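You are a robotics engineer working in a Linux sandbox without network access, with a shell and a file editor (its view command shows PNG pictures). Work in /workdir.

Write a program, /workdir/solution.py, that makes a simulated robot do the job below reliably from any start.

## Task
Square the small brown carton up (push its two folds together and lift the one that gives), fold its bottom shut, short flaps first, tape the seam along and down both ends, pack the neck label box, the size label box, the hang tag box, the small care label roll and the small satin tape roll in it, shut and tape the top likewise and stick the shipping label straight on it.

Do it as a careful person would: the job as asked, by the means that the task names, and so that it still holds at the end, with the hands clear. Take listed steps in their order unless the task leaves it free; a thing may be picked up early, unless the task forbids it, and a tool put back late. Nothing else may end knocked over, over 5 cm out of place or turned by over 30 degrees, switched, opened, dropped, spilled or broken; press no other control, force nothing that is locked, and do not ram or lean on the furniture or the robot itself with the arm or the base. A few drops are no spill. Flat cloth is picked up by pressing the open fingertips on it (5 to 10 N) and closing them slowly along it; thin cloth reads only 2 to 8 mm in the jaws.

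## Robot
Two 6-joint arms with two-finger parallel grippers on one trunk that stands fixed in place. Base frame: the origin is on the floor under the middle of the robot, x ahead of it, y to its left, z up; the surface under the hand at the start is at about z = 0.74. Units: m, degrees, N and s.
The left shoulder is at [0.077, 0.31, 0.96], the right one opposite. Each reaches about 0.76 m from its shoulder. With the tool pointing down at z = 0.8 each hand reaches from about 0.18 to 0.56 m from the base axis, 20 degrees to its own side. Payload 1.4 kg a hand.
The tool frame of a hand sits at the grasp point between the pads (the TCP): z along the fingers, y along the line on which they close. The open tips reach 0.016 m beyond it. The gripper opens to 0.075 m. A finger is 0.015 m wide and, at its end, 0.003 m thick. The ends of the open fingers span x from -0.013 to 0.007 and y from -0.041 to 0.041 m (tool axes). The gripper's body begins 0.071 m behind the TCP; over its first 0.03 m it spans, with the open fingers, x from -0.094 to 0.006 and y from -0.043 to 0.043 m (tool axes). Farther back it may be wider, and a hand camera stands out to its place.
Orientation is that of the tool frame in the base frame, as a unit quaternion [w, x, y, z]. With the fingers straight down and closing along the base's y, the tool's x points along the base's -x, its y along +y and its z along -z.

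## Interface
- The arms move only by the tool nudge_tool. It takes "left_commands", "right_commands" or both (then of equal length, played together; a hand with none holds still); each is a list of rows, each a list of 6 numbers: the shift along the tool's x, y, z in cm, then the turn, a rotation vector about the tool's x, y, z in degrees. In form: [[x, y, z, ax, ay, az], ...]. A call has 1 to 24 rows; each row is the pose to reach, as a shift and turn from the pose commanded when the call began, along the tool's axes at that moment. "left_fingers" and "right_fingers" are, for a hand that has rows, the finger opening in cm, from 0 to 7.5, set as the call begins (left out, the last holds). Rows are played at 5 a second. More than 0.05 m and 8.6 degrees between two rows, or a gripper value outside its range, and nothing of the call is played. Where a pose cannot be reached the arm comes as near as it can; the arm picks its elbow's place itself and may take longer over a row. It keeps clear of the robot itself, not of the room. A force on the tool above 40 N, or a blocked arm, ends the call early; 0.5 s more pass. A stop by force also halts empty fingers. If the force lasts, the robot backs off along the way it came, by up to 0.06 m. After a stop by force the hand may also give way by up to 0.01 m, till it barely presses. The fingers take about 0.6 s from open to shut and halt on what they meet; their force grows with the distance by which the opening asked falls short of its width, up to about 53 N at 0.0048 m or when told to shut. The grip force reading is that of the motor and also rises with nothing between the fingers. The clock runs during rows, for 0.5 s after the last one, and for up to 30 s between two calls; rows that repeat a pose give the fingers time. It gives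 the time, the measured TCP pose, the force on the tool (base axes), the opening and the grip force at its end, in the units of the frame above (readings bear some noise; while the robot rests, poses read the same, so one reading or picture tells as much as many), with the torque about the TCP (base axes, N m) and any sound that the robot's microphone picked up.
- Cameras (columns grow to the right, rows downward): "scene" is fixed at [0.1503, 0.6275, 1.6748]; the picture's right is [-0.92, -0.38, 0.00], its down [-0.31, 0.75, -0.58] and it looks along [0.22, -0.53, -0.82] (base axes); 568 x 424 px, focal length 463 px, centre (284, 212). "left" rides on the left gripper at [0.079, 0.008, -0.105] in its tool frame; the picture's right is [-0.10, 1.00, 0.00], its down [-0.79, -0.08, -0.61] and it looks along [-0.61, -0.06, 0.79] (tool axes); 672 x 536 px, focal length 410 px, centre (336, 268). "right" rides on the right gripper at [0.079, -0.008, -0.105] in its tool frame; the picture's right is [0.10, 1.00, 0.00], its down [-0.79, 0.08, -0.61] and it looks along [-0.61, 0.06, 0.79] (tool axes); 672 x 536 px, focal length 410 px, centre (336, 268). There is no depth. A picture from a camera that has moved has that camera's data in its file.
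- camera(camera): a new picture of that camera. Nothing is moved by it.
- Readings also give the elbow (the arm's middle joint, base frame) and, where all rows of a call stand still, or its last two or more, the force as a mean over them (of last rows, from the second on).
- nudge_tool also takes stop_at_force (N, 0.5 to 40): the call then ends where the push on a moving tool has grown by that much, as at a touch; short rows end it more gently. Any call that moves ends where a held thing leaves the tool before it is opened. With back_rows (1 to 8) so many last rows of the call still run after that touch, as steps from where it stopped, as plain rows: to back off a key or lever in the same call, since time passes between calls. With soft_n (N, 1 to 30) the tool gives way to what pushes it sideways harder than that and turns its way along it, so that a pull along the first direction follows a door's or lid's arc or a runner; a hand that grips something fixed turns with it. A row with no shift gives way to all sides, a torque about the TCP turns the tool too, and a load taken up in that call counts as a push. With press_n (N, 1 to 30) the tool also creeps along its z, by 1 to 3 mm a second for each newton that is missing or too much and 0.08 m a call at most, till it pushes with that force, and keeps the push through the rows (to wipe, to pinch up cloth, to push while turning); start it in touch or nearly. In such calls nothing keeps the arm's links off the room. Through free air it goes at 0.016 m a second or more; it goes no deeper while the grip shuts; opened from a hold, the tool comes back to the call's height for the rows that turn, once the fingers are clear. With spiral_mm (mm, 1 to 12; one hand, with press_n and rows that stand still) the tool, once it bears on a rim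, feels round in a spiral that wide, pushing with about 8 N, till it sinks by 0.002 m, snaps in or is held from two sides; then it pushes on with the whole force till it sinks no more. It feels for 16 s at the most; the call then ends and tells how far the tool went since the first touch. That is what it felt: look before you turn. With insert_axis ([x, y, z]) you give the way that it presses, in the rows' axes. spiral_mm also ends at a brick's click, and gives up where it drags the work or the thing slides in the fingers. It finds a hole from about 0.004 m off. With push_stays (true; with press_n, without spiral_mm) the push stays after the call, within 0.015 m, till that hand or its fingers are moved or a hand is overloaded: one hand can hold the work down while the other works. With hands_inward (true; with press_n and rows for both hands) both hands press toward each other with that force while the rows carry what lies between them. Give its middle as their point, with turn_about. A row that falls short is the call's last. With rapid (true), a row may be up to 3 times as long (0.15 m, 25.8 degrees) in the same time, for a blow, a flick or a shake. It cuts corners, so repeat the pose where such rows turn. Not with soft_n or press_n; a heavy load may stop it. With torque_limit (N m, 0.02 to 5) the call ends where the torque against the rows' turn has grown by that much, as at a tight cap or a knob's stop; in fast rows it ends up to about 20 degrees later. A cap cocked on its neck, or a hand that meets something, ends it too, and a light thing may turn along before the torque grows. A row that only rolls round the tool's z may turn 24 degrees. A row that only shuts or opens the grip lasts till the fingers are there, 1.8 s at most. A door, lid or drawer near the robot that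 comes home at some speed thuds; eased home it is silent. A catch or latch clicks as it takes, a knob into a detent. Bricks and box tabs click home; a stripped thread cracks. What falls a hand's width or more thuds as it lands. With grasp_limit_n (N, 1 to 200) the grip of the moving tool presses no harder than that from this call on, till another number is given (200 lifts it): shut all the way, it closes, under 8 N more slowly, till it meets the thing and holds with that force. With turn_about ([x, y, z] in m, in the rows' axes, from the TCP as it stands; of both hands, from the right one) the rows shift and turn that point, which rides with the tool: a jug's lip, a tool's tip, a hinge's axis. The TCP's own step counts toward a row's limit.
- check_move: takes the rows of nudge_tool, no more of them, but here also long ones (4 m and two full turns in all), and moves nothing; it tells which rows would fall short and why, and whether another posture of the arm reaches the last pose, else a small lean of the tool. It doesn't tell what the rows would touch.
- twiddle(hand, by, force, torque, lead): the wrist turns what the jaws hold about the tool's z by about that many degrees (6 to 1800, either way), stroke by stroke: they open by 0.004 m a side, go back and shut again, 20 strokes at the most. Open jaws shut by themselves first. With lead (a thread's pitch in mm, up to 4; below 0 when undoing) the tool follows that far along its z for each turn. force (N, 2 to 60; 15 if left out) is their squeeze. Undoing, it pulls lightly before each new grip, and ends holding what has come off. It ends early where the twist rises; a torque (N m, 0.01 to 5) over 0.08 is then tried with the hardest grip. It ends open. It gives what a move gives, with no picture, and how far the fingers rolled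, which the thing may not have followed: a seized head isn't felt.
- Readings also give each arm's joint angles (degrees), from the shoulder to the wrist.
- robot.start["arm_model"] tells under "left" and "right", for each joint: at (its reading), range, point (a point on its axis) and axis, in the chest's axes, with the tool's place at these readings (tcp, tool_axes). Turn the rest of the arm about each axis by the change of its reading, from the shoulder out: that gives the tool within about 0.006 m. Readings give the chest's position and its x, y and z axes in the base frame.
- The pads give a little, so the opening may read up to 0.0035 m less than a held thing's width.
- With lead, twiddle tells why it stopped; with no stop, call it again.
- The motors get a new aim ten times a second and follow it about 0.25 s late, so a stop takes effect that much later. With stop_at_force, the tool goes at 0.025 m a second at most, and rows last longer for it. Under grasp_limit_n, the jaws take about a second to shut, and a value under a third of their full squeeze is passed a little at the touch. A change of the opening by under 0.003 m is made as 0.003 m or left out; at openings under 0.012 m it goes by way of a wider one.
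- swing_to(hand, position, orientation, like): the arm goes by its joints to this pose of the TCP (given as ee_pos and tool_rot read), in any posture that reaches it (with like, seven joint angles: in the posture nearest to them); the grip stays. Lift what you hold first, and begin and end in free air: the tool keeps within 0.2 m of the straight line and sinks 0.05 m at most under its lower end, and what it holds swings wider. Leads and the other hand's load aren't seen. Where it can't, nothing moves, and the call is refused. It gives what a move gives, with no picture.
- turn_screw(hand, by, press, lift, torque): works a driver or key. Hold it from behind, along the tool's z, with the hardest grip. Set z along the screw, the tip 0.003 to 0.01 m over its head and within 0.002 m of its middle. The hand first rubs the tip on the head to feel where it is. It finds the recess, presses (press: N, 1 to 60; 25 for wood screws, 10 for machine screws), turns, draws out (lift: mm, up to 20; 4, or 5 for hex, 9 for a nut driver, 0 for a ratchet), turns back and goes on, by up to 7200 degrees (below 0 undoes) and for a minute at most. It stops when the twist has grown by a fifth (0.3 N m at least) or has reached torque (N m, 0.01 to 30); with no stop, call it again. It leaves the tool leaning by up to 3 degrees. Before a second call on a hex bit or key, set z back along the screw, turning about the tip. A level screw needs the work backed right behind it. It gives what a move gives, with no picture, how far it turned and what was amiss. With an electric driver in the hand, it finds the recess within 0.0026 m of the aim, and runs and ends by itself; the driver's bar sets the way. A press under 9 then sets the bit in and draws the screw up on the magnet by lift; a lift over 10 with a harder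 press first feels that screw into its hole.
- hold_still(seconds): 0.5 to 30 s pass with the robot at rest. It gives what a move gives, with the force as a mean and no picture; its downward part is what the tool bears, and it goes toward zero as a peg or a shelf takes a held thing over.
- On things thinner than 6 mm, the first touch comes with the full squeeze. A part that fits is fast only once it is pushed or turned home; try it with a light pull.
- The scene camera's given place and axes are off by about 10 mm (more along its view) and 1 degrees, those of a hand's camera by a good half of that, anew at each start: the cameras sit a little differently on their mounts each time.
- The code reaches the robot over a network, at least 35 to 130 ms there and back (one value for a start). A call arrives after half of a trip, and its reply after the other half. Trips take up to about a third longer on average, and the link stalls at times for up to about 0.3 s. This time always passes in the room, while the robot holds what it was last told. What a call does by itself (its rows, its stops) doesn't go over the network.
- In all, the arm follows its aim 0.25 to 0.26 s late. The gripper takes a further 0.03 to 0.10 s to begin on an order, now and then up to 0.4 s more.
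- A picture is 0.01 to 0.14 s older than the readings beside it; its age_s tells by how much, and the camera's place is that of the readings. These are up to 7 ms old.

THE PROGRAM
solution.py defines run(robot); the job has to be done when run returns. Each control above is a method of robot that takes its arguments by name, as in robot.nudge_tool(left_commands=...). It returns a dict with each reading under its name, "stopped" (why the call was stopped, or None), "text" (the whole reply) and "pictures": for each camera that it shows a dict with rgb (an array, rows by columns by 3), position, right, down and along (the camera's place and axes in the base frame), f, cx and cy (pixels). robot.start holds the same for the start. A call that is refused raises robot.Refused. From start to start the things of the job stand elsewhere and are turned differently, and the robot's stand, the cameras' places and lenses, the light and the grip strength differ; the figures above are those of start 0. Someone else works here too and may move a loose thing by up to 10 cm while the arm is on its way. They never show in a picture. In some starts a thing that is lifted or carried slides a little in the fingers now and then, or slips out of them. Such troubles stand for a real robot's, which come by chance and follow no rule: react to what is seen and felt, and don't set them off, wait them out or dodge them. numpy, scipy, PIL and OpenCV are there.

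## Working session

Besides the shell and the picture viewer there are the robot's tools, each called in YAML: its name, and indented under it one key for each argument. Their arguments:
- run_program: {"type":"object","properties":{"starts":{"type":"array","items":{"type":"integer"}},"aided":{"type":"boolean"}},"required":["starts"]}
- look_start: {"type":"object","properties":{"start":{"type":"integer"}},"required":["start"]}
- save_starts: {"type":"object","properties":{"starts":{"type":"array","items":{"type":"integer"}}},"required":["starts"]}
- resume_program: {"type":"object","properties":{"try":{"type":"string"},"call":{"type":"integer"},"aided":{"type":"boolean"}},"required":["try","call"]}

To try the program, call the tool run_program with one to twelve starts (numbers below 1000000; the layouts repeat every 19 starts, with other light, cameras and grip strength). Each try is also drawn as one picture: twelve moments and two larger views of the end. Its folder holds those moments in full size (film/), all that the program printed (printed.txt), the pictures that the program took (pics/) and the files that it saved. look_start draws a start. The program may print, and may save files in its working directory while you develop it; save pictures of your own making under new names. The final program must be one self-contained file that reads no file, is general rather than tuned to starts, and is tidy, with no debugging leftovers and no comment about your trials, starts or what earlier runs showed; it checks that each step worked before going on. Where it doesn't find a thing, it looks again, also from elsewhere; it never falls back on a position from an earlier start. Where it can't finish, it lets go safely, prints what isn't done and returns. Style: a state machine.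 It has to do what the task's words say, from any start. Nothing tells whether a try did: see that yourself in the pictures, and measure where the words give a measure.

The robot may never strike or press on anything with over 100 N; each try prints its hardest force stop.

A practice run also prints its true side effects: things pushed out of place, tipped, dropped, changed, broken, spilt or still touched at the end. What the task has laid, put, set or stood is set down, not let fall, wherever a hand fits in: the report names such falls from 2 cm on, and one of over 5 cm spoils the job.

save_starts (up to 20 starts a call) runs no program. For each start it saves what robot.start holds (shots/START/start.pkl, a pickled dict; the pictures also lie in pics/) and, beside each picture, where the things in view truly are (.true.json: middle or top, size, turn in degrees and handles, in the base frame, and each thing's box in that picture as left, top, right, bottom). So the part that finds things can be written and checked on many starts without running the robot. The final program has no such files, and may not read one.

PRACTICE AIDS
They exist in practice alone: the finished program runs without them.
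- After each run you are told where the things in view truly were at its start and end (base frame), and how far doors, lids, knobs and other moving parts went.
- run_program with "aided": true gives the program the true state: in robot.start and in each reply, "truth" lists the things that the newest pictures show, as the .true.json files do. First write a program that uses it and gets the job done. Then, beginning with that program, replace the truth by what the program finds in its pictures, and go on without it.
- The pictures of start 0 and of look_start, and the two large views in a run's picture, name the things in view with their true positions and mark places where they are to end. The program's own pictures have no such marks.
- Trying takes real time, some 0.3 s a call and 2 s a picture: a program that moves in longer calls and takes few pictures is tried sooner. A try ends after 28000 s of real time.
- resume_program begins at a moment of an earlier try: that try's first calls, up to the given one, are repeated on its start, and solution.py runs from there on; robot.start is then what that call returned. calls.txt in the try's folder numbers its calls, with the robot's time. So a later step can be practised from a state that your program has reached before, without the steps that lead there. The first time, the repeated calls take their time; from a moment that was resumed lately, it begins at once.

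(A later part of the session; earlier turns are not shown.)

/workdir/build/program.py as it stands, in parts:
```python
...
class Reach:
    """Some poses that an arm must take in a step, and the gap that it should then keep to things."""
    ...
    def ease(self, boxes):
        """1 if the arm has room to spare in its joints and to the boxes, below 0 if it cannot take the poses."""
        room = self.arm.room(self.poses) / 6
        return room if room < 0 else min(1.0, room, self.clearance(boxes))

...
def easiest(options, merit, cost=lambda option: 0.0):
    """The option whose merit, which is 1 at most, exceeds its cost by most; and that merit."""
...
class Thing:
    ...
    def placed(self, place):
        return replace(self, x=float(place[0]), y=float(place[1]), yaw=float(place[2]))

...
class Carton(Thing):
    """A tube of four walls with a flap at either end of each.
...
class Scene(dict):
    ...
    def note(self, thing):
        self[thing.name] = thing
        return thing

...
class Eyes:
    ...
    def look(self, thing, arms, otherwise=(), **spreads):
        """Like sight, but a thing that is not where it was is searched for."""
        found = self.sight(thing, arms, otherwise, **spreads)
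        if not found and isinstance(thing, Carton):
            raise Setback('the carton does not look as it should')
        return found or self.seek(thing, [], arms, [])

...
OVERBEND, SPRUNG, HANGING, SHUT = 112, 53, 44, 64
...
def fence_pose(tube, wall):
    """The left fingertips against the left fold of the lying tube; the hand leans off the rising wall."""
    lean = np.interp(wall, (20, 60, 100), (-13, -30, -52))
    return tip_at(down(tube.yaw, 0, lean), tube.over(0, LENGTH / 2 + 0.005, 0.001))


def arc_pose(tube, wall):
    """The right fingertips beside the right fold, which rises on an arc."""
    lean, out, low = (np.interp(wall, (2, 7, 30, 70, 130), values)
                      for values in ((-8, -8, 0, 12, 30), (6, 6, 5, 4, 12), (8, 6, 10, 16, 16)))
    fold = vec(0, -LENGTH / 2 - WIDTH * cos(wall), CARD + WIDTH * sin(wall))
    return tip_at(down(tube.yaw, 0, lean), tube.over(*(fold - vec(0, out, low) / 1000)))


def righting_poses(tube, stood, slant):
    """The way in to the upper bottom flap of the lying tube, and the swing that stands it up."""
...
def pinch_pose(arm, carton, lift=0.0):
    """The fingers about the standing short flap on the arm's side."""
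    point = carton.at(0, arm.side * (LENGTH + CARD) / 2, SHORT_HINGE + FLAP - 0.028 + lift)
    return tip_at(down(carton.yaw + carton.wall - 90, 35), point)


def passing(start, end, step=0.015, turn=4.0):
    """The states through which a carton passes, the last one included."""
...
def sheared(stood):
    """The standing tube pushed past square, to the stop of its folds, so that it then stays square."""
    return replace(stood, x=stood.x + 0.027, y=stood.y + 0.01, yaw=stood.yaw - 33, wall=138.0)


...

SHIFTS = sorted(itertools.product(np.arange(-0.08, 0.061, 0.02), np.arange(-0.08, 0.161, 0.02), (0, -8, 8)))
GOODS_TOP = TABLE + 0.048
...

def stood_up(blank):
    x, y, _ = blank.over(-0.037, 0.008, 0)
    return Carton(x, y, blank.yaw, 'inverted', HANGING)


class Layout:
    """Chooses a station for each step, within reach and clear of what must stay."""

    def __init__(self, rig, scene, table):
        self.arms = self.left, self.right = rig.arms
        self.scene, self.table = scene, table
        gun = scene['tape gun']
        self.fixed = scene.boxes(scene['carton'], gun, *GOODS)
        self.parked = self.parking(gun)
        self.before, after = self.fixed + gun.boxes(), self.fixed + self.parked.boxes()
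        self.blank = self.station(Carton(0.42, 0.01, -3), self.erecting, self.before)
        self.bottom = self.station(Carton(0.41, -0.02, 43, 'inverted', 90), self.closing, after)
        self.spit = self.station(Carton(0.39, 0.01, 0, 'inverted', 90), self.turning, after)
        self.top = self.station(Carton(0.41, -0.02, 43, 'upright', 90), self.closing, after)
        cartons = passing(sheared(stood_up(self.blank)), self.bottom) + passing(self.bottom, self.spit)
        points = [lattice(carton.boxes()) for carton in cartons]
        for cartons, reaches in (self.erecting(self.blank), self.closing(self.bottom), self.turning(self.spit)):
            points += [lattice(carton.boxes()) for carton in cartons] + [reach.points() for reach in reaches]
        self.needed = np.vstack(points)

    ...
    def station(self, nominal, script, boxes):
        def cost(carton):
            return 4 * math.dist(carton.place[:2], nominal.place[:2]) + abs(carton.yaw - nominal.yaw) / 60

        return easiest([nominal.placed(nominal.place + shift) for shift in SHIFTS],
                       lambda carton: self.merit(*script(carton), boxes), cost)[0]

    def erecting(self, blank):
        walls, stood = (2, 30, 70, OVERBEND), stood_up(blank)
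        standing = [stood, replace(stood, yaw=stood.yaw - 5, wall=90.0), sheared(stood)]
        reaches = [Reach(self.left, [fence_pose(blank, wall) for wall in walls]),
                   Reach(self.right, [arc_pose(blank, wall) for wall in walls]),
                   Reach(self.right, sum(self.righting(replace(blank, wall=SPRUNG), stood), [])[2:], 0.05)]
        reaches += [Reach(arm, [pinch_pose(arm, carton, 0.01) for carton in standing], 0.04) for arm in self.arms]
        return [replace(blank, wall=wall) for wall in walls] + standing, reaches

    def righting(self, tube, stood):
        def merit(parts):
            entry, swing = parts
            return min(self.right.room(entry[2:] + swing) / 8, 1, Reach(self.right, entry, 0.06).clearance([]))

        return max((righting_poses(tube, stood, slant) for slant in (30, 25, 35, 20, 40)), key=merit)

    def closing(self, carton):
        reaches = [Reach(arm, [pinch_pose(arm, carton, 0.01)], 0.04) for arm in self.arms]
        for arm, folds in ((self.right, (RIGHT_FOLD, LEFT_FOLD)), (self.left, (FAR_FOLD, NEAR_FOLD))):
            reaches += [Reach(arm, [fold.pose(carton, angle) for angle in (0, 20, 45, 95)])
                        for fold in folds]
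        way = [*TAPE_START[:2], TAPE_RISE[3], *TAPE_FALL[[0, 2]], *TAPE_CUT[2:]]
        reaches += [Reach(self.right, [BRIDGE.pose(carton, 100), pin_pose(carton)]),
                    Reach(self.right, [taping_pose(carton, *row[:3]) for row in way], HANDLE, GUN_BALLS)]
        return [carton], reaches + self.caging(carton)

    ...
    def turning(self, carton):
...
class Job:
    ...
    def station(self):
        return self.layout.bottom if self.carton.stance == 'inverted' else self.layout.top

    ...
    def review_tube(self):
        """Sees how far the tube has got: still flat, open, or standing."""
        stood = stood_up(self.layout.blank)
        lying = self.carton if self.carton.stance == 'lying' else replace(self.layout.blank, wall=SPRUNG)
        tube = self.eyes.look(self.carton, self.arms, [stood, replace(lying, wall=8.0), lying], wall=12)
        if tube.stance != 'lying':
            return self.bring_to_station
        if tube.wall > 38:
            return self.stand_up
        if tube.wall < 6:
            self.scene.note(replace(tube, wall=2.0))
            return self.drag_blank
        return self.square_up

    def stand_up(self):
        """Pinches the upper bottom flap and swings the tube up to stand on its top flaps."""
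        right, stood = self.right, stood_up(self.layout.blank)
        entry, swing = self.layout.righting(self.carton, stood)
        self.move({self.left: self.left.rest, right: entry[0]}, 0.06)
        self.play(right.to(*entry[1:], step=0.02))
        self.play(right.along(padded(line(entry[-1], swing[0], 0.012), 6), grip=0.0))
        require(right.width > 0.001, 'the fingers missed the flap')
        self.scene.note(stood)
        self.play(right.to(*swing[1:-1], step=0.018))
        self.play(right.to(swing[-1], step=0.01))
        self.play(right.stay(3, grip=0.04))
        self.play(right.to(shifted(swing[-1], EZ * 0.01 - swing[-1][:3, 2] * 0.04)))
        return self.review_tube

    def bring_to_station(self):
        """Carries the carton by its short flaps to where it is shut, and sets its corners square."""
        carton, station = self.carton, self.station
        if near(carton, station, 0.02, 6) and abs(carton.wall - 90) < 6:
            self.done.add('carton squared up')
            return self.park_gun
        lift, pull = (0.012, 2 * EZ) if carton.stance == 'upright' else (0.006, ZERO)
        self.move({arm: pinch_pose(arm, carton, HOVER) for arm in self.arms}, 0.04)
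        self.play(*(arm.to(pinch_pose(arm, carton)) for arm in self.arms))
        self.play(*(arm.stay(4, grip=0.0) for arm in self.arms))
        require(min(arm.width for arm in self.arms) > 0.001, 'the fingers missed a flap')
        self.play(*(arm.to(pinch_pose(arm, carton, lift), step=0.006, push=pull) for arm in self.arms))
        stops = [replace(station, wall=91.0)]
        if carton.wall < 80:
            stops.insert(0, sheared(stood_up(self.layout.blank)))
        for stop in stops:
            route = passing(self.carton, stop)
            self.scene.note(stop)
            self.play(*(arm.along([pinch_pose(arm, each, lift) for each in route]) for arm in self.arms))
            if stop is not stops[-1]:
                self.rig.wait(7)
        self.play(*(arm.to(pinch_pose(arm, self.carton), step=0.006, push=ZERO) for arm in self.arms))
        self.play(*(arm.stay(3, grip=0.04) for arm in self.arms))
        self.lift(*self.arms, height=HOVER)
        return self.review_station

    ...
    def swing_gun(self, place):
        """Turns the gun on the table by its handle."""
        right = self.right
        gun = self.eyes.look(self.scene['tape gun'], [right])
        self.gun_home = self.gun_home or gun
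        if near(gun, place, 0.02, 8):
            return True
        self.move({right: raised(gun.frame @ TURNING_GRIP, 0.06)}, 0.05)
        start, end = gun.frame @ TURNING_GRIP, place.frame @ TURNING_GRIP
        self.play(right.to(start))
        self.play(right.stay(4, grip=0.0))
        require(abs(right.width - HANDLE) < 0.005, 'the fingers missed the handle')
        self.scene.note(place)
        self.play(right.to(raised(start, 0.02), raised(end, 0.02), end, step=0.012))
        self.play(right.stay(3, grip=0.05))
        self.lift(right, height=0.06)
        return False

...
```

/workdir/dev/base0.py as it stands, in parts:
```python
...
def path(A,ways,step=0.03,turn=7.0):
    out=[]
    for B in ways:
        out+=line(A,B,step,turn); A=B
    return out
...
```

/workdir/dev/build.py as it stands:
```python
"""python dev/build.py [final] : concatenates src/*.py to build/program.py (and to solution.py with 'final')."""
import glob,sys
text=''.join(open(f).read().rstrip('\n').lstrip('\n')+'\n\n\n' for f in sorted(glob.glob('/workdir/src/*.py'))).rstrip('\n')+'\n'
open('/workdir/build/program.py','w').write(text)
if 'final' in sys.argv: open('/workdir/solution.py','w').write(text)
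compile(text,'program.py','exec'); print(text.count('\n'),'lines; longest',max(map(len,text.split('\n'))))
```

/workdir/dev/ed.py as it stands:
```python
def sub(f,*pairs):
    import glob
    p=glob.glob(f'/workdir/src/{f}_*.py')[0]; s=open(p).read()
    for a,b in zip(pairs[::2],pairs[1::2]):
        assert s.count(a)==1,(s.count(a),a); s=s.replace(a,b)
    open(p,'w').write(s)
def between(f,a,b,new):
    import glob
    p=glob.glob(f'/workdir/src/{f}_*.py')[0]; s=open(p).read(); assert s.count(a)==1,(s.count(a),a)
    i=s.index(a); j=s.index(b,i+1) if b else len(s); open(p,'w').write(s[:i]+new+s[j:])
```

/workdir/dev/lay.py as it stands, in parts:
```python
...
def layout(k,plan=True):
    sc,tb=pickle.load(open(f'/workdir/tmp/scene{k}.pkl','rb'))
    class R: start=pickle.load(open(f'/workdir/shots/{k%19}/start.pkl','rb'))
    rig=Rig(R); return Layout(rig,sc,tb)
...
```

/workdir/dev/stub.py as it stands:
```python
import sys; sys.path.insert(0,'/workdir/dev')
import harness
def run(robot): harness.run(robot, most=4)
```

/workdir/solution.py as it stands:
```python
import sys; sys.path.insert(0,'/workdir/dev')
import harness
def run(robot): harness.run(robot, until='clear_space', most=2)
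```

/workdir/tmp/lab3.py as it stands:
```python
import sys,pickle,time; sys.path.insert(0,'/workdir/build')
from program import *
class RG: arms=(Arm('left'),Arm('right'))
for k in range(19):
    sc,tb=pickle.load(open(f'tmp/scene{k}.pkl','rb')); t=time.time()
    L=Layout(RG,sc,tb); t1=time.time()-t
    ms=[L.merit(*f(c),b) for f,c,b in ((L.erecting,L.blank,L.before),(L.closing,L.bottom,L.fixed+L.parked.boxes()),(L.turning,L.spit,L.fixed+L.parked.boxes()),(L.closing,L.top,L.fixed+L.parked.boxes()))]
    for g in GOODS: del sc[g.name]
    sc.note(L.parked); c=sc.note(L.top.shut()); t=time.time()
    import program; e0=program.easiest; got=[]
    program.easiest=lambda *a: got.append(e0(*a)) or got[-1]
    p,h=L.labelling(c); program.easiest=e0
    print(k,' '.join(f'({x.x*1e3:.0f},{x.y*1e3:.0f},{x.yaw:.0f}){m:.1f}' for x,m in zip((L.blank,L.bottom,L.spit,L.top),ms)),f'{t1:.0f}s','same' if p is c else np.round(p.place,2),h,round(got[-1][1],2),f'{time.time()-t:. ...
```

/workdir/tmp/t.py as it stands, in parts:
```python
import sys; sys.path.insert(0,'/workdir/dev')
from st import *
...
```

```bash
cd /workdir && cat > tmp/e1.py <<'E'
import sys; sys.path.insert(0,'/workdir/dev')
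from ed import *
between('j','def stood_up(','class Layout','')
sub('j','''        self.blank = self.station(Carton(0.42, 0.01, -3), self.erecting, self.before)
''','''        self.stood = self.station(Carton(0.39, 0.02, -3, 'inverted', HANGING), self.shaping, self.before)
        self.blank = self.station(Carton(0.42, 0.01, -3), self.erecting, self.before)
''','''        cartons = passing(sheared(stood_up(self.blank)), self.bottom) + passing(self.bottom, self.spit)
''','''        cartons = passing(sheared(self.stood), self.bottom) + passing(self.bottom, self.spit)
''','''        for cartons, reaches in (self.erecting(self.blank), self.closing(self.bottom), self.turning(self.spit)):
''','''        for cartons, reaches in (self.erecting(self.blank), self.shaping(self.stood), self.closing(self.bottom),
                                 self.turning(self.spit)):
''',"(0, -8, 8)))","(0, -8, 8, 16)))")
between('j','    def erecting(','    def closing(','''    def erecting(self, blank):
        walls = (2, 30, 70, OVERBEND)
        reaches = [Reach(self.left, [fence_pose(blank, wall) for wall in walls]),
                   Reach(self.right, [arc_pose(blank, wall) for wall in walls]),
                   Reach(self.right, sum(self.righting(replace(blank, wall=SPRUNG)), []), 0.06)]
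        hanging = passing(self.stood.placed(blank.place), self.stood, 0.04, 12)
        return [replace(blank, wall=wall) for wall in walls] + hanging, reaches

    def righting(self, tube):
        ways = {slant: righting_poses(tube, self.stood, slant) for slant in range(20, 46, 5)}
        return ways[easiest(ways, lambda slant: Reach(self.right, sum(ways[slant], []), 0.06).ease([]),
                            lambda slant: abs(slant - 30) / 60)[0]]

    def shaping(self, stood):
        standing = [stood, replace(stood, yaw=stood.yaw - 5, wall=90.0), sheared(stood)]
        return standing, [Reach(arm, [pinch_pose(arm, each, 0.01) for each in standing], 0.04) for arm in self.arms]

''')
sub('k','''        stood = stood_up(self.layout.blank)
        lying =''','''        lying =''','''        tube = self.eyes.look(self.carton, self.arms, [stood, replace(lying, wall=8.0), lying], wall=12)
''','''        tube = self.eyes.look(self.carton, self.arms, [self.layout.stood, replace(lying, wall=8.0), lying], wall=12)
''','''        right, stood = self.right, stood_up(self.layout.blank)
        entry, swing = self.layout.righting(self.carton, stood)
''','''        right = self.right
        entry, swing = self.layout.righting(self.carton)
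''','''        self.scene.note(stood)
''','''        self.scene.note(self.layout.stood)
''','sheared(stood_up(self.layout.blank))','sheared(self.layout.stood)')
E
python tmp/e1.py && python dev/build.py && sed -i 's/ms=\[L.merit(\*f(c),b) for f,c,b in ((L.erecting/ms=[L.merit(*f(c),b) for f,c,b in ((L.shaping,L.stood,L.before),(L.erecting/; s/zip((L.blank/zip((L.stood,L.blank/' tmp/lab3.py && python tmp/lab3.py | cut -c1-120
```

```text
2668 lines; longest 119
0 (390,0,-3)1.0 (440,10,-3)1.0 (410,0,43)1.0 (390,10,0)1.0 (410,-20,43)1.0 0s same LabelHold(slant=-45, side=1, peel=18,
1 (390,0,-3)1.0 (440,10,-3)1.0 (410,0,43)1.0 (390,10,0)1.0 (410,-20,43)1.0 3s [  0.41  -0.02 -20.  ] LabelHold(slant=-45
2 (390,0,-3)1.0 (440,10,-3)1.0 (410,0,43)1.0 (390,10,0)1.0 (410,-20,43)1.0 0s same LabelHold(slant=-30, side=1, peel=18,
3 (390,0,-3)1.0 (440,10,-3)1.0 (410,0,43)1.0 (390,10,0)1.0 (410,-20,43)1.0 0s same LabelHold(slant=-30, side=1, peel=18,
4 (390,0,-3)1.0 (440,110,-3)1.0 (410,0,43)1.0 (390,10,0)1.0 (410,-20,43)1.0 3s [ 0.41 -0.02 -5.  ] LabelHold(slant=15, s
5 (410,0,-3)1.0 (440,10,-3)1.0 (410,0,43)1.0 (410,10,0)1.0 (410,-20,43)1.0 0s same LabelHold(slant=-30, side=1, peel=18,
6 (390,0,-3)1.0 (440,150,-3)1.0 (410,0,43)1.0 (350,10,0)1.0 (410,0,43)1.0 5s [ 0.41 -0.02 10.  ] LabelHold(slant=0, side
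7 (390,0,-3)1.0 (440,10,-3)1.0 (410,0,43)1.0 (390,10,0)1.0 (410,-20,43)1.0 0s same LabelHold(slant=-30, side=1, peel=18,
8 (450,0,-3)1.0 (460,50,-3)1.0 (430,-20,43)0.5 (450,10,0)1.0 (450,-20,43)1.0 5s same LabelHold(slant=-45, side=1, peel=1
9 (390,0,-3)1.0 (440,70,-3)1.0 (410,0,43)1.0 (390,10,0)1.0 (410,-20,43)1.0 1s same LabelHold(slant=-30, side=1, peel=30,
10 (390,0,-3)1.0 (440,10,-3)1.0 (410,0,43)1.0 (390,10,0)1.0 (410,-20,43)1.0 0s same LabelHold(slant=-30, side=1, peel=30
11 (390,0,-3)1.0 (440,10,-3)1.0 (410,0,43)1.0 (390,10,0)1.0 (410,-20,43)1.0 0s same LabelHold(slant=-45, side=1, peel=18
12 (390,0,-3)1.0 (440,90,-3)1.0 (410,0,43)1.0 (370,10,0)1.0 (410,-20,43)1.0 2s same LabelHold(slant=-30, side=1, peel=30
13 (410,0,-3)1.0 (440,10,-3)1.0 (410,0,43)1.0 (410,10,0)1.0 (410,-20,43)1.0 0s same LabelHold(slant=-30, side=1, peel=18
14 (390,0,-3)1.0 (440,10,-3)1.0 (410,0,43)1.0 (390,10,0)1.0 (410,-20,43)1.0 0s [ 0.41 -0.02 10.  ] LabelHold(slant=0, si
15 (390,0,-3)1.0 (440,10,-3)1.0 (410,0,43)1.0 (390,10,0)1.0 (410,-20,43)1.0 0s [ 0.41 -0.02 10.  ] LabelHold(slant=0, si
16 (410,0,-3)1.0 (440,10,-3)1.0 (410,0,43)1.0 (410,10,0)1.0 (410,-20,43)1.0 0s same LabelHold(slant=-30, side=1, peel=30
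17 (390,0,-3)1.0 (440,10,-3)1.0 (410,0,43)1.0 (390,10,0)1.0 (410,-20,43)1.0 0s [ 4.1e-01 -2.0e-02  2.5e+01] LabelHold(sl
18 (390,0,-3)1.0 (440,110,-3)1.0 (410,0,43)1.0 (350,10,0)1.0 (410,-20,43)1.0 3s same LabelHold(slant=-30, side=1, peel=3
```

```bash
cd /workdir && cp dev/stub.py solution.py && (timeout 560 python dev/dry3.py 0 1 2 3 4 5 6 7 8 9 -q > tmp/dryA.txt 2>&1 & timeout 560 python dev/dry3.py 10 11 12 13 14 15 16 17 18 -q > tmp/dryB.txt 2>&1; wait); grep -v " blank " tmp/dryA.txt tmp/dryB.txt -h | cut -c1-260
```

```text
0 time 801 calls 355 pics 72 done 6
there is no better place for the care label roll yet
there is no better place for the satin tape roll yet
1 time 903 calls 387 pics 78 done 6
2 time 767 calls 331 pics 66 done 6
3 time 783 calls 341 pics 68 done 6
4 time 772 calls 340 pics 68 done 6
5 time 814 calls 353 pics 70 done 6
6 time 775 calls 335 pics 68 done 6
7 time 787 calls 344 pics 68 done 6
8 time 811 calls 356 pics 72 done 6
9 time 754 calls 326 pics 64 done 6
10 time 764 calls 331 pics 66 done 6
11 time 814 calls 354 pics 70 done 6
review_turn: no free way was found
    [('review_turn', 'carton = self.eyes.look(self.carton, self.arms)'), ('look', 'found = self.sight(thing, arms, otherwise, **spreads)')]
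12 time 767 calls 334 pics 66 done 6
13 time 766 calls 331 pics 66 done 6
14 time 789 calls 338 pics 68 done 6
15 time 765 calls 328 pics 66 done 6
16 time 775 calls 338 pics 68 done 6
17 time 805 calls 349 pics 70 done 6
18 time 769 calls 334 pics 66 done 6
```

```bash
cd /workdir && cat src/d_rig.py src/h_eyes.py
```

```text
# --------------------------------------------------------------------------------------------- the robot

class Rig:
    """Both arms and their cameras behind one interface."""

    def __init__(self, robot):
        self.robot = robot
        self.arms = self.left, self.right = Arm('left'), Arm('right')
        self.sounds = []
        self.read(robot.start)
        for arm in self.arms:
            picture = robot.start['pictures'][arm.name]
            arm.command, arm.aim = arm.nominal(arm.q), arm.q
            arm.lens, arm.focal = inverse(arm.command) @ camera_pose(picture), picture['f']

    def other(self, arm):
        return self.right if arm is self.left else self.left

    def read(self, reply):
        for arm in self.arms:
            arm.q = np.delete(np.array(reply[arm.name + '_joint angles'], float), 2)
            arm.width = reply[arm.name + '_grip_width']
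        for text in reply.get('text', '').split('\n'):
            if text.startswith('heard:'):
                self.sounds += text[6:].replace(',', ' ').split()

    def call(self, control, **arguments):
        try:
            reply = getattr(self.robot, control)(**arguments)
        except self.robot.Refused as refusal:
            raise Setback(f'the robot refused a move ({refusal})') from None
        if control != 'camera':
            self.read(reply)
        return reply

    def synchronise(self, arm, rise=0.0):
        """Rows count from the commanded pose, which cannot be read; an absolute move makes it known."""
        arm.push = np.zeros(6)
        target = raised(arm.nominal(arm.q), rise)
        x, y, z, w = Rotation.from_matrix(target[:3, :3]).as_quat()
        try:
            self.call('swing_to', hand=arm.name, position=target[:3, 3].tolist(),
                      orientation=[float(v) for v in (w, x, y, z)])
        except Setback:
            target = arm.nominal(arm.q)
        arm.command, arm.aim, arm.heading = target, arm.q, np.zeros(6)

    def wait(self, seconds):
        self.call('hold_still', seconds=seconds)

    def play(self, *motions, **options):
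        """Plays the motions together; the shorter ones hold their last row."""
        count = max(len(motion.rows) for motion in motions)
        tracks = [self.track(motion, count) for motion in motions]
        rows = []
        for k in range(count):
            pairs = [(track[k], track[k + 1]) for track in tracks]
            size = max(np.max(np.divide(apart(a[0], b[0]), (0.049, 8.5))) for a, b in pairs)
            rows += [[(blend(a[0], b[0], t), *b[1:]) for a, b in pairs] for t in steps(0, 1, 1 / max(size, 1))]
        grips = {m.arm.name + '_fingers': 100.0 * m.grip for m in motions if m.grip is not None}
        for first in range(0, len(rows), 24):
            part, commands = rows[first:first + 24], {}
            for i, motion in enumerate(motions):
                moves = [inverse(motion.arm.command) @ row[i][0] for row in part]
                commands[motion.arm.name + '_commands'] = [
                    np.r_[100 * T[:3, 3], rotvec(T[:3, :3])].tolist() for T in moves]
            reply = self.call('nudge_tool', **commands, **(grips if first == 0 else {}), **options)
            for motion, state in zip(motions, part[-1]):
                motion.arm.command, motion.arm.aim, motion.arm.heading, motion.arm.push = state
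            if reply['stopped'] or 'out of reach' in reply['text']:
                for arm in self.arms:
                    self.synchronise(arm)
                    arm.wariness += 0.003 * (f'{arm.name} hand out of reach' in reply['text']
                                             and "robot's body" in reply['text'])
                raise Setback(f"a move was stopped ({reply['stopped'] or 'out of reach'})")

    @staticmethod
    def track(motion, count):
        """Command, aim, heading and push of an arm before the motion and after each of its rows."""
        arm = motion.arm
        if isinstance(motion.push, list):
            pushes = [np.r_[push, ZERO][:6] for push in padded(motion.push, count)]
        else:
            last = arm.push if motion.push is None else np.r_[motion.push, ZERO][:6]
            pushes = np.linspace(arm.push, last, count + 1)[1:]
        track = [(arm.command, arm.aim, arm.heading, arm.push)]
        for q, push in zip(padded(motion.rows, count), pushes):
            heading = np.clip(track[-1][2] + (q - track[-1][1]) / 0.08, -1, 1)
            track.append((arm.nominal(arm.lead(q, heading, push)), q, heading, push))
        return track

    def travel(self, goals, boxes, grip=None, speed=1.0, rest=0):
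        """Takes one or both arms through free air to tool poses or postures."""
        goals = {arm: goal if np.ndim(goal) == 1 else arm.joints(goal)[0] for arm, goal in goals.items()}
        widths = {arm: max(arm.width, grip or 0) if arm in goals else arm.width for arm in self.arms}
        for order in itertools.permutations(goals):
            rows = self.ways(order, goals, widths, FIXTURES + boxes, speed)
            if rows:
                self.play(*(Motion(arm, padded(Q, len(Q) + rest), [ZERO], grip) for arm, Q in rows.items()))
                return
        raise Setback('no free way was found')

    def ways(self, order, goals, widths, boxes, speed):
        """Plans the arms one after the other, then starts the second as early as is safe."""
        bodies, rows = {arm: at_rest(arm) for arm in self.arms}, {}
        for arm in order:
            other = self.other(arm)
            bodies[arm] = Body(arm, goals[arm], widths[arm])
            if other in goals and not rows and bodies[arm].gap_to(bodies[other]) < 0.02:
                return None
            way = Planner(arm, arm.aim, goals[arm], widths[arm], boxes, bodies[other]).way()
            if way is None:
                return None
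            rows[arm] = paced(arm, way, speed)
        if len(order) == 1:
            return rows
        first, second = order
        for delay in range(0, len(rows[first]) + 3, 2):
            late = [second.aim] * delay + rows[second]
            count = max(len(rows[first]), len(late))
            both = {first: padded(rows[first], count), second: padded(late, count)}
            gaps = Body(first, both[first], widths[first]).gap_to(Body(second, both[second], widths[second]))
            if gaps.min() >= min(0.04, gaps[0] - 0.003, gaps[-1] - 0.003):
                break
        return both

    def photograph(self, arm):
        """A picture is older than its readings, so it counts only once the arm has come to rest."""
        for _ in range(4):
            picture = self.call('camera', camera=arm.name)['pictures'][arm.name]
            view = View(picture, arm, self.other(arm))
            if np.all(np.less(apart(view.lens, arm.lens), (0.002, 0.35))):
                break
            self.wait(0.5)
        return view
# ------------------------------------------------------------------------------------------ finding things

PLACE = {'x': 0.015, 'y': 0.015, 'yaw': 6}
HINT, MATCH, SURE = 0.3, 0.55, 0.75
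UNSEEN = [block((0.17, -0.9, TABLE), (1.1, 0.9, 0.87)), block((0.62, -0.9, TABLE), (1.1, 0.9, 1.1))]
SURVEY = (((0.36, 0.36), (0.36, -0.47)), ((0.6, 0.32), (0.62, -0.36)), ((0.42, 0.1), (0.62, -0.08)))
OUTSKIRTS = ((0.45, -0.62), (0.2, -0.62), (0.0, -0.65), (0.7, -0.55), (0.38, -0.2), (0.3, 0.52), (0.55, 0.52),
             (0.25, 0.15), (0.72, 0.1))


def find(thing, views, spreads, others):
    """Searches whole pictures for a thing; its best fit and how well that matches."""
    evidence = [Evidence(view, thing, others) for view in views]
    marks = [apply(inverse(pose(rot_z(thing.yaw), (thing.x, thing.y, 0))), mark) for mark in thing.marks()]
    points = np.vstack(marks)
    middle, size = (points.min(0) + points.max(0)) / 2, np.ptp(points[:, :2], axis=0).max()
    parts = [mark.mean(0) for mark in marks] if len(marks) < 3 else [middle]

    def guess(point, yaw, part=middle):
        return thing.placed((*(point - rot_z(yaw) @ part)[:2], yaw))

    def promise(point):
        near = sorted(evidence, key=lambda item: -item.amount(point, size / 2))[:3]
        guesses = [guess(point, yaw, part) for yaw in thing.turns(point) for part in parts]
        covers = [sum(item.overlap(each.marks()) for item in near) for each in guesses]
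        order = np.argsort(covers)[::-1]
        area = sum(item.view.cover(guesses[order[0]].marks()).sum() for item in near)
        return max(covers) / (1 + area), [guesses[k] for k in order[:4]], near

    spreads = thing.unknowns({**spreads, 'x': size / 6, 'y': size / 6, 'yaw': 15})
    patches = [(abs(math.log(count / (1 + item.view.cover(guess(point, 0).marks()).sum()))), point)
               for item in evidence for point, count in item.view.blobs(item.score > 0, middle[2])]
    spots, best = [], (thing, 0.0)
    for misfit, point in sorted(patches, key=lambda patch: patch[0]):
        if misfit < 1.5 and len(spots) < 30 and all(math.dist(point, spot) > size / 3 for spot in spots):
            spots.append(point)
    for _, guesses, near in sorted(map(promise, spots), key=lambda lead: -lead[0])[:4]:
        rough = max((search(each, near, spreads) for each in guesses), key=lambda result: result[1])[0]
        best = max(best, refine(rough, near, spreads), key=lambda result: result[1])
        if best[1] > SURE:
            break
    return best


class Table:
    """Where the table top is, from the pixels that show it and those that show the floor beside it."""
    CORNER, CELL = vec(-0.2, -0.85), 0.01

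    def __init__(self, views):
        cells = np.stack(np.meshgrid(np.arange(102), np.arange(155), 0, indexing='ij'), -1)[:, :, 0]
        cells = cells * self.CELL + (*self.CORNER, TABLE)
        top, floor = (sum(lookup(view.has(colour), view.pixels(cells)).astype(int) for view in views)
                      for colour in (Colour.TABLE, Colour.FLOOR))
        mask = cv2.morphologyEx((top > 3 * floor).astype(np.uint8), cv2.MORPH_OPEN, disc(2))
        _, labels, stats, _ = cv2.connectedComponentsWithStats(mask)
        areas = stats[1:, 4]
        if not len(areas) or areas.max() < 500:
            raise Setback('the table was not seen')
        large = np.isin(labels, 1 + np.flatnonzero(areas > areas.max() / 4)).astype(np.uint8)
        inside = cv2.fillConvexPoly(np.zeros_like(mask), cv2.convexHull(cv2.findNonZero(large)), 1)
        inside[cv2.morphologyEx((floor > top).astype(np.uint8), cv2.MORPH_OPEN, disc(2)) > 0] = 0
        within, without = (cv2.distanceTransform(part, cv2.DIST_L2, 5) for part in (inside, 1 - inside))
        self.depth = (within - without) * self.CELL

    def margin(self, points):
        """How far inside the table's edge each point lies."""
        cells = np.clip(np.rint((points[..., :2] - self.CORNER) / self.CELL), 0, np.subtract(self.depth.shape, 1))
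        return self.depth[cells[..., 0].astype(int), cells[..., 1].astype(int)]


def patch(x, y):
    return lattice([block((x - 0.15, y - 0.15, TABLE), (x + 0.15, y + 0.15, TABLE))], 0.075)


class Eyes:
    """Takes the hand cameras to where they see things, and keeps the scene up to date."""

    def __init__(self, rig, scene):
        self.rig, self.scene = rig, scene

    def shoot(self, subjects, boxes, distances=(0.42, 0.56), elevations=(50, 88), earlier=(), side=EZ):
        """A picture by each arm of the points given for it, rather from one side and not as the earlier ones."""
        goals = {}
        for arm, points in subjects.items():
            other = self.rig.other(arm)
            Q, cameras, shown = viewpoints(arm, points, distances, elevations, boxes,
                                           Body(other, goals[other], OPEN) if other in goals else at_rest(other))
            novelty = np.min([np.linalg.norm(cameras[:, :3, 3] - view.camera[:3, 3], axis=1) for view in earlier]
                             + [np.full(len(Q), 0.15)], axis=0)
            merit = 4 * shown + 8 * novelty - cameras[:, :3, 2] @ side - np.abs(Q - arm.aim).max(1) / 150
            if len(Q):
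                goals[arm] = Q[np.argmax(merit)]
        if goals:
            self.rig.travel(goals, boxes, grip=OPEN, rest=1)
        return [self.rig.photograph(arm) for arm in goals]

    def survey(self):
        """Calibrates the arms against the flat carton, finds every thing and gives the table."""
        self.scene.clear()
        views = [view for spots in SURVEY
                 for view in self.shoot({arm: patch(*spot) for arm, spot in zip(self.rig.arms, spots)}, UNSEEN)]
        blank = self.rough_blank(views)
        for arm in self.rig.arms:
            views += self.walk_round(arm, blank)
        self.scene.note(calibrate(self.rig.arms, views, blank))
        board, quality = find(Board(0, 0, 0), views, {}, self.scene.values())
        if quality > HINT:
            self.scene.note(board)
        plainest_first = sorted(GOODS, key=lambda good: isinstance(good, PrintedRoll))
        for thing in (Gun(0.45, -0.5, 0), Label(0.6, -0.3, 0), *plainest_first):
            self.seek(thing, views, self.rig.arms, UNSEEN)
        label = self.scene['shipping label']
        self.scene.note(label.placed(self.scene.note(self.feeder_under(label, views)).place))
        return Table(views)

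    @staticmethod
    def feeder_under(label, views):
        """The feeder is at that end of the label where the pictures show least else than its dark colour."""
        def doubt(feeder):
            pixels = [view.flags[view.cover(feeder.solids()) & ~view.cover(label.solids(), 3) & view.clear]
                      for view in views]
            return np.mean(np.concatenate(pixels) != int(feeder.colour))

        return min((Feeder(label.x, label.y, wrap(label.yaw + turn)) for turn in (0, 180)), key=doubt)

    @staticmethod
    def rough_blank(views):
        """The flat carton is by far the largest patch of card."""
        patches = [(size * math.dist(point, view.camera[:3, 3]) ** 2, point) for view in views
                   for point, size in view.blobs(view.has(Colour.CARD), TABLE)]
        if not patches:
            raise Setback('the flat carton was not found')
        point = max(patches, key=lambda each: each[0])[1]
        evidence = [Evidence(view, Carton(0, 0, 0)) for view in views]
        guesses = [Carton(*(point + rot_z(yaw) @ EY * WIDTH / 2)[:2], yaw) for yaw in range(-50, 51, 25)]
        return max((search(guess, evidence, {'x': 0.04, 'y': 0.04, 'yaw': 15}) for guess in guesses),
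                   key=lambda result: result[1])[0]

    def walk_round(self, arm, blank):
        """Pictures of the flat carton from postures as unlike each other as can be."""
        other = self.rig.other(arm)
        self.rig.travel({other: other.rest}, UNSEEN)
        points = np.array([blank.at(0, y, z) for y in np.linspace(-0.185, 0.185, 6) for z in (-0.127, 0.127)])
        Q, _, shown = viewpoints(arm, points, (0.27, 0.48), (38, 88), UNSEEN, at_rest(other))
        if not len(Q):
            raise Setback('the flat carton cannot be looked at')
        Q, chosen, views = Q[shown >= min(0.7, np.percentile(shown, 80))], [arm.aim], []
        for _ in range(8):
            unlike = np.linalg.norm((Q[:, None] - np.array(chosen)) * (1.5, 1.5, 1, 1, 1.5, 0.6), axis=2).min(1)
            chosen.append(Q[np.argmax(unlike)])
        while len(chosen) > 1:
            nearest = 1 + np.argmin(np.abs(np.array(chosen[1:]) - arm.aim).max(1))
            self.rig.travel({arm: chosen.pop(nearest)}, UNSEEN, rest=1)
            views.append(self.rig.photograph(arm))
        return views

    def seek(self, thing, views, arms, boxes):
        """Finds a thing in the pictures at hand, or else looks over the table for it, adding to them."""
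        def nearest(spot):
            return min(arms, key=lambda arm: math.dist(arm.root[:2], spot))

        spots = sorted([*OUTSKIRTS, *sum(SURVEY, ())], key=lambda spot: math.dist(spot, thing.place[:2]))
        new, others = views, self.scene.others(thing)
        while True:
            found, quality = find(thing, new, {}, others) if new else (None, 0.0)
            if HINT < quality < SURE:
                closer = self.inspect(found, [nearest(found.place[:2])], boxes, earlier=views)
                found, quality = find(thing, closer, {}, others)
                views += closer
            if quality > MATCH:
                return self.scene.note(found)
            if not spots:
                raise Setback(f'the {thing.name} was not found')
            spot = spots.pop(0)
            new = self.shoot({nearest(spot): patch(*spot)}, boxes + self.scene.boxes(), (0.36, 0.56), earlier=views)
            views += new

    def inspect(self, thing, arms, boxes, further=0.0, earlier=()):
        """Pictures of a thing from as near as shows the whole of it."""
        points = thing.points()[::3 if isinstance(thing, Carton) else 1]
        size = np.ptp(points, axis=0).max()
        distances = (0.17 + 0.45 * size + further, 0.3 + 0.6 * size + further)
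        return self.shoot(dict.fromkeys(arms, points), boxes + self.scene.boxes(), distances, (40, 80), earlier)

    def match(self, states, views, spreads):
        """The thing as the pictures show it, starting from the states that it may be in; or None."""
        others, best = self.scene.others(states[0]), (None, MATCH)
        for fitting, state in itertools.product((fit, find), states):
            found, quality = fitting(state, views, state.unknowns(spreads), others)
            if quality > best[1]:
                best = replace(found, yaw=state.yaw + wrap(found.yaw - state.yaw, state.period)), quality
            if best[1] > SURE or (best[0] and state is states[-1]):
                return self.scene.note(best[0])
        return None

    def sight(self, thing, arms, otherwise=(), **spreads):
        """A thing that is expected in that state, or else in others, or None; spreads name what may differ."""
        views = []
        self.scene.note(thing)
        for further in (0.0, 0.08):
            views += self.inspect(thing, arms, [], further, views)
            found = views and self.match([thing, *otherwise], views, {**PLACE, **spreads})
            if found:
                return found
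        return None

    def look(self, thing, arms, otherwise=(), **spreads):
        """Like sight, but a thing that is not where it was is searched for."""
        found = self.sight(thing, arms, otherwise, **spreads)
        if not found and isinstance(thing, Carton):
            raise Setback('the carton does not look as it should')
        return found or self.seek(thing, [], arms, [])

    def glance(self, good, arm):
        """A last look from where the hand hovers, in case the good has been moved meanwhile."""
        found = self.match([good], [self.rig.photograph(arm)], {**PLACE, 'base': 0.003})
        if found:
            self.scene.note(replace(found, base=TABLE))
        return found

    def taped(self, points, aside, normal, arm):
        """Whether the points on the carton are redder than the card aside of them, or glint; None if unseen."""
        for view in self.shoot({arm: points}, self.scene.boxes(), (0.2, 0.36), (20, 85), side=3 * unit(normal + EZ)):
            beside = np.vstack([points + aside, points - aside])
            facing = unit(view.camera[:3, 3] - points.mean(0)) @ normal > 0.2
            if facing and min(view.shows(points), view.shows(beside)) > 0.4:
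                red, green, blue = np.log(view.colours(points) / np.median(view.colours(beside), axis=0)).T
                return bool(np.mean((red - green > 0.08) | (blue > 0.25)) > 0.8)
        return None
```

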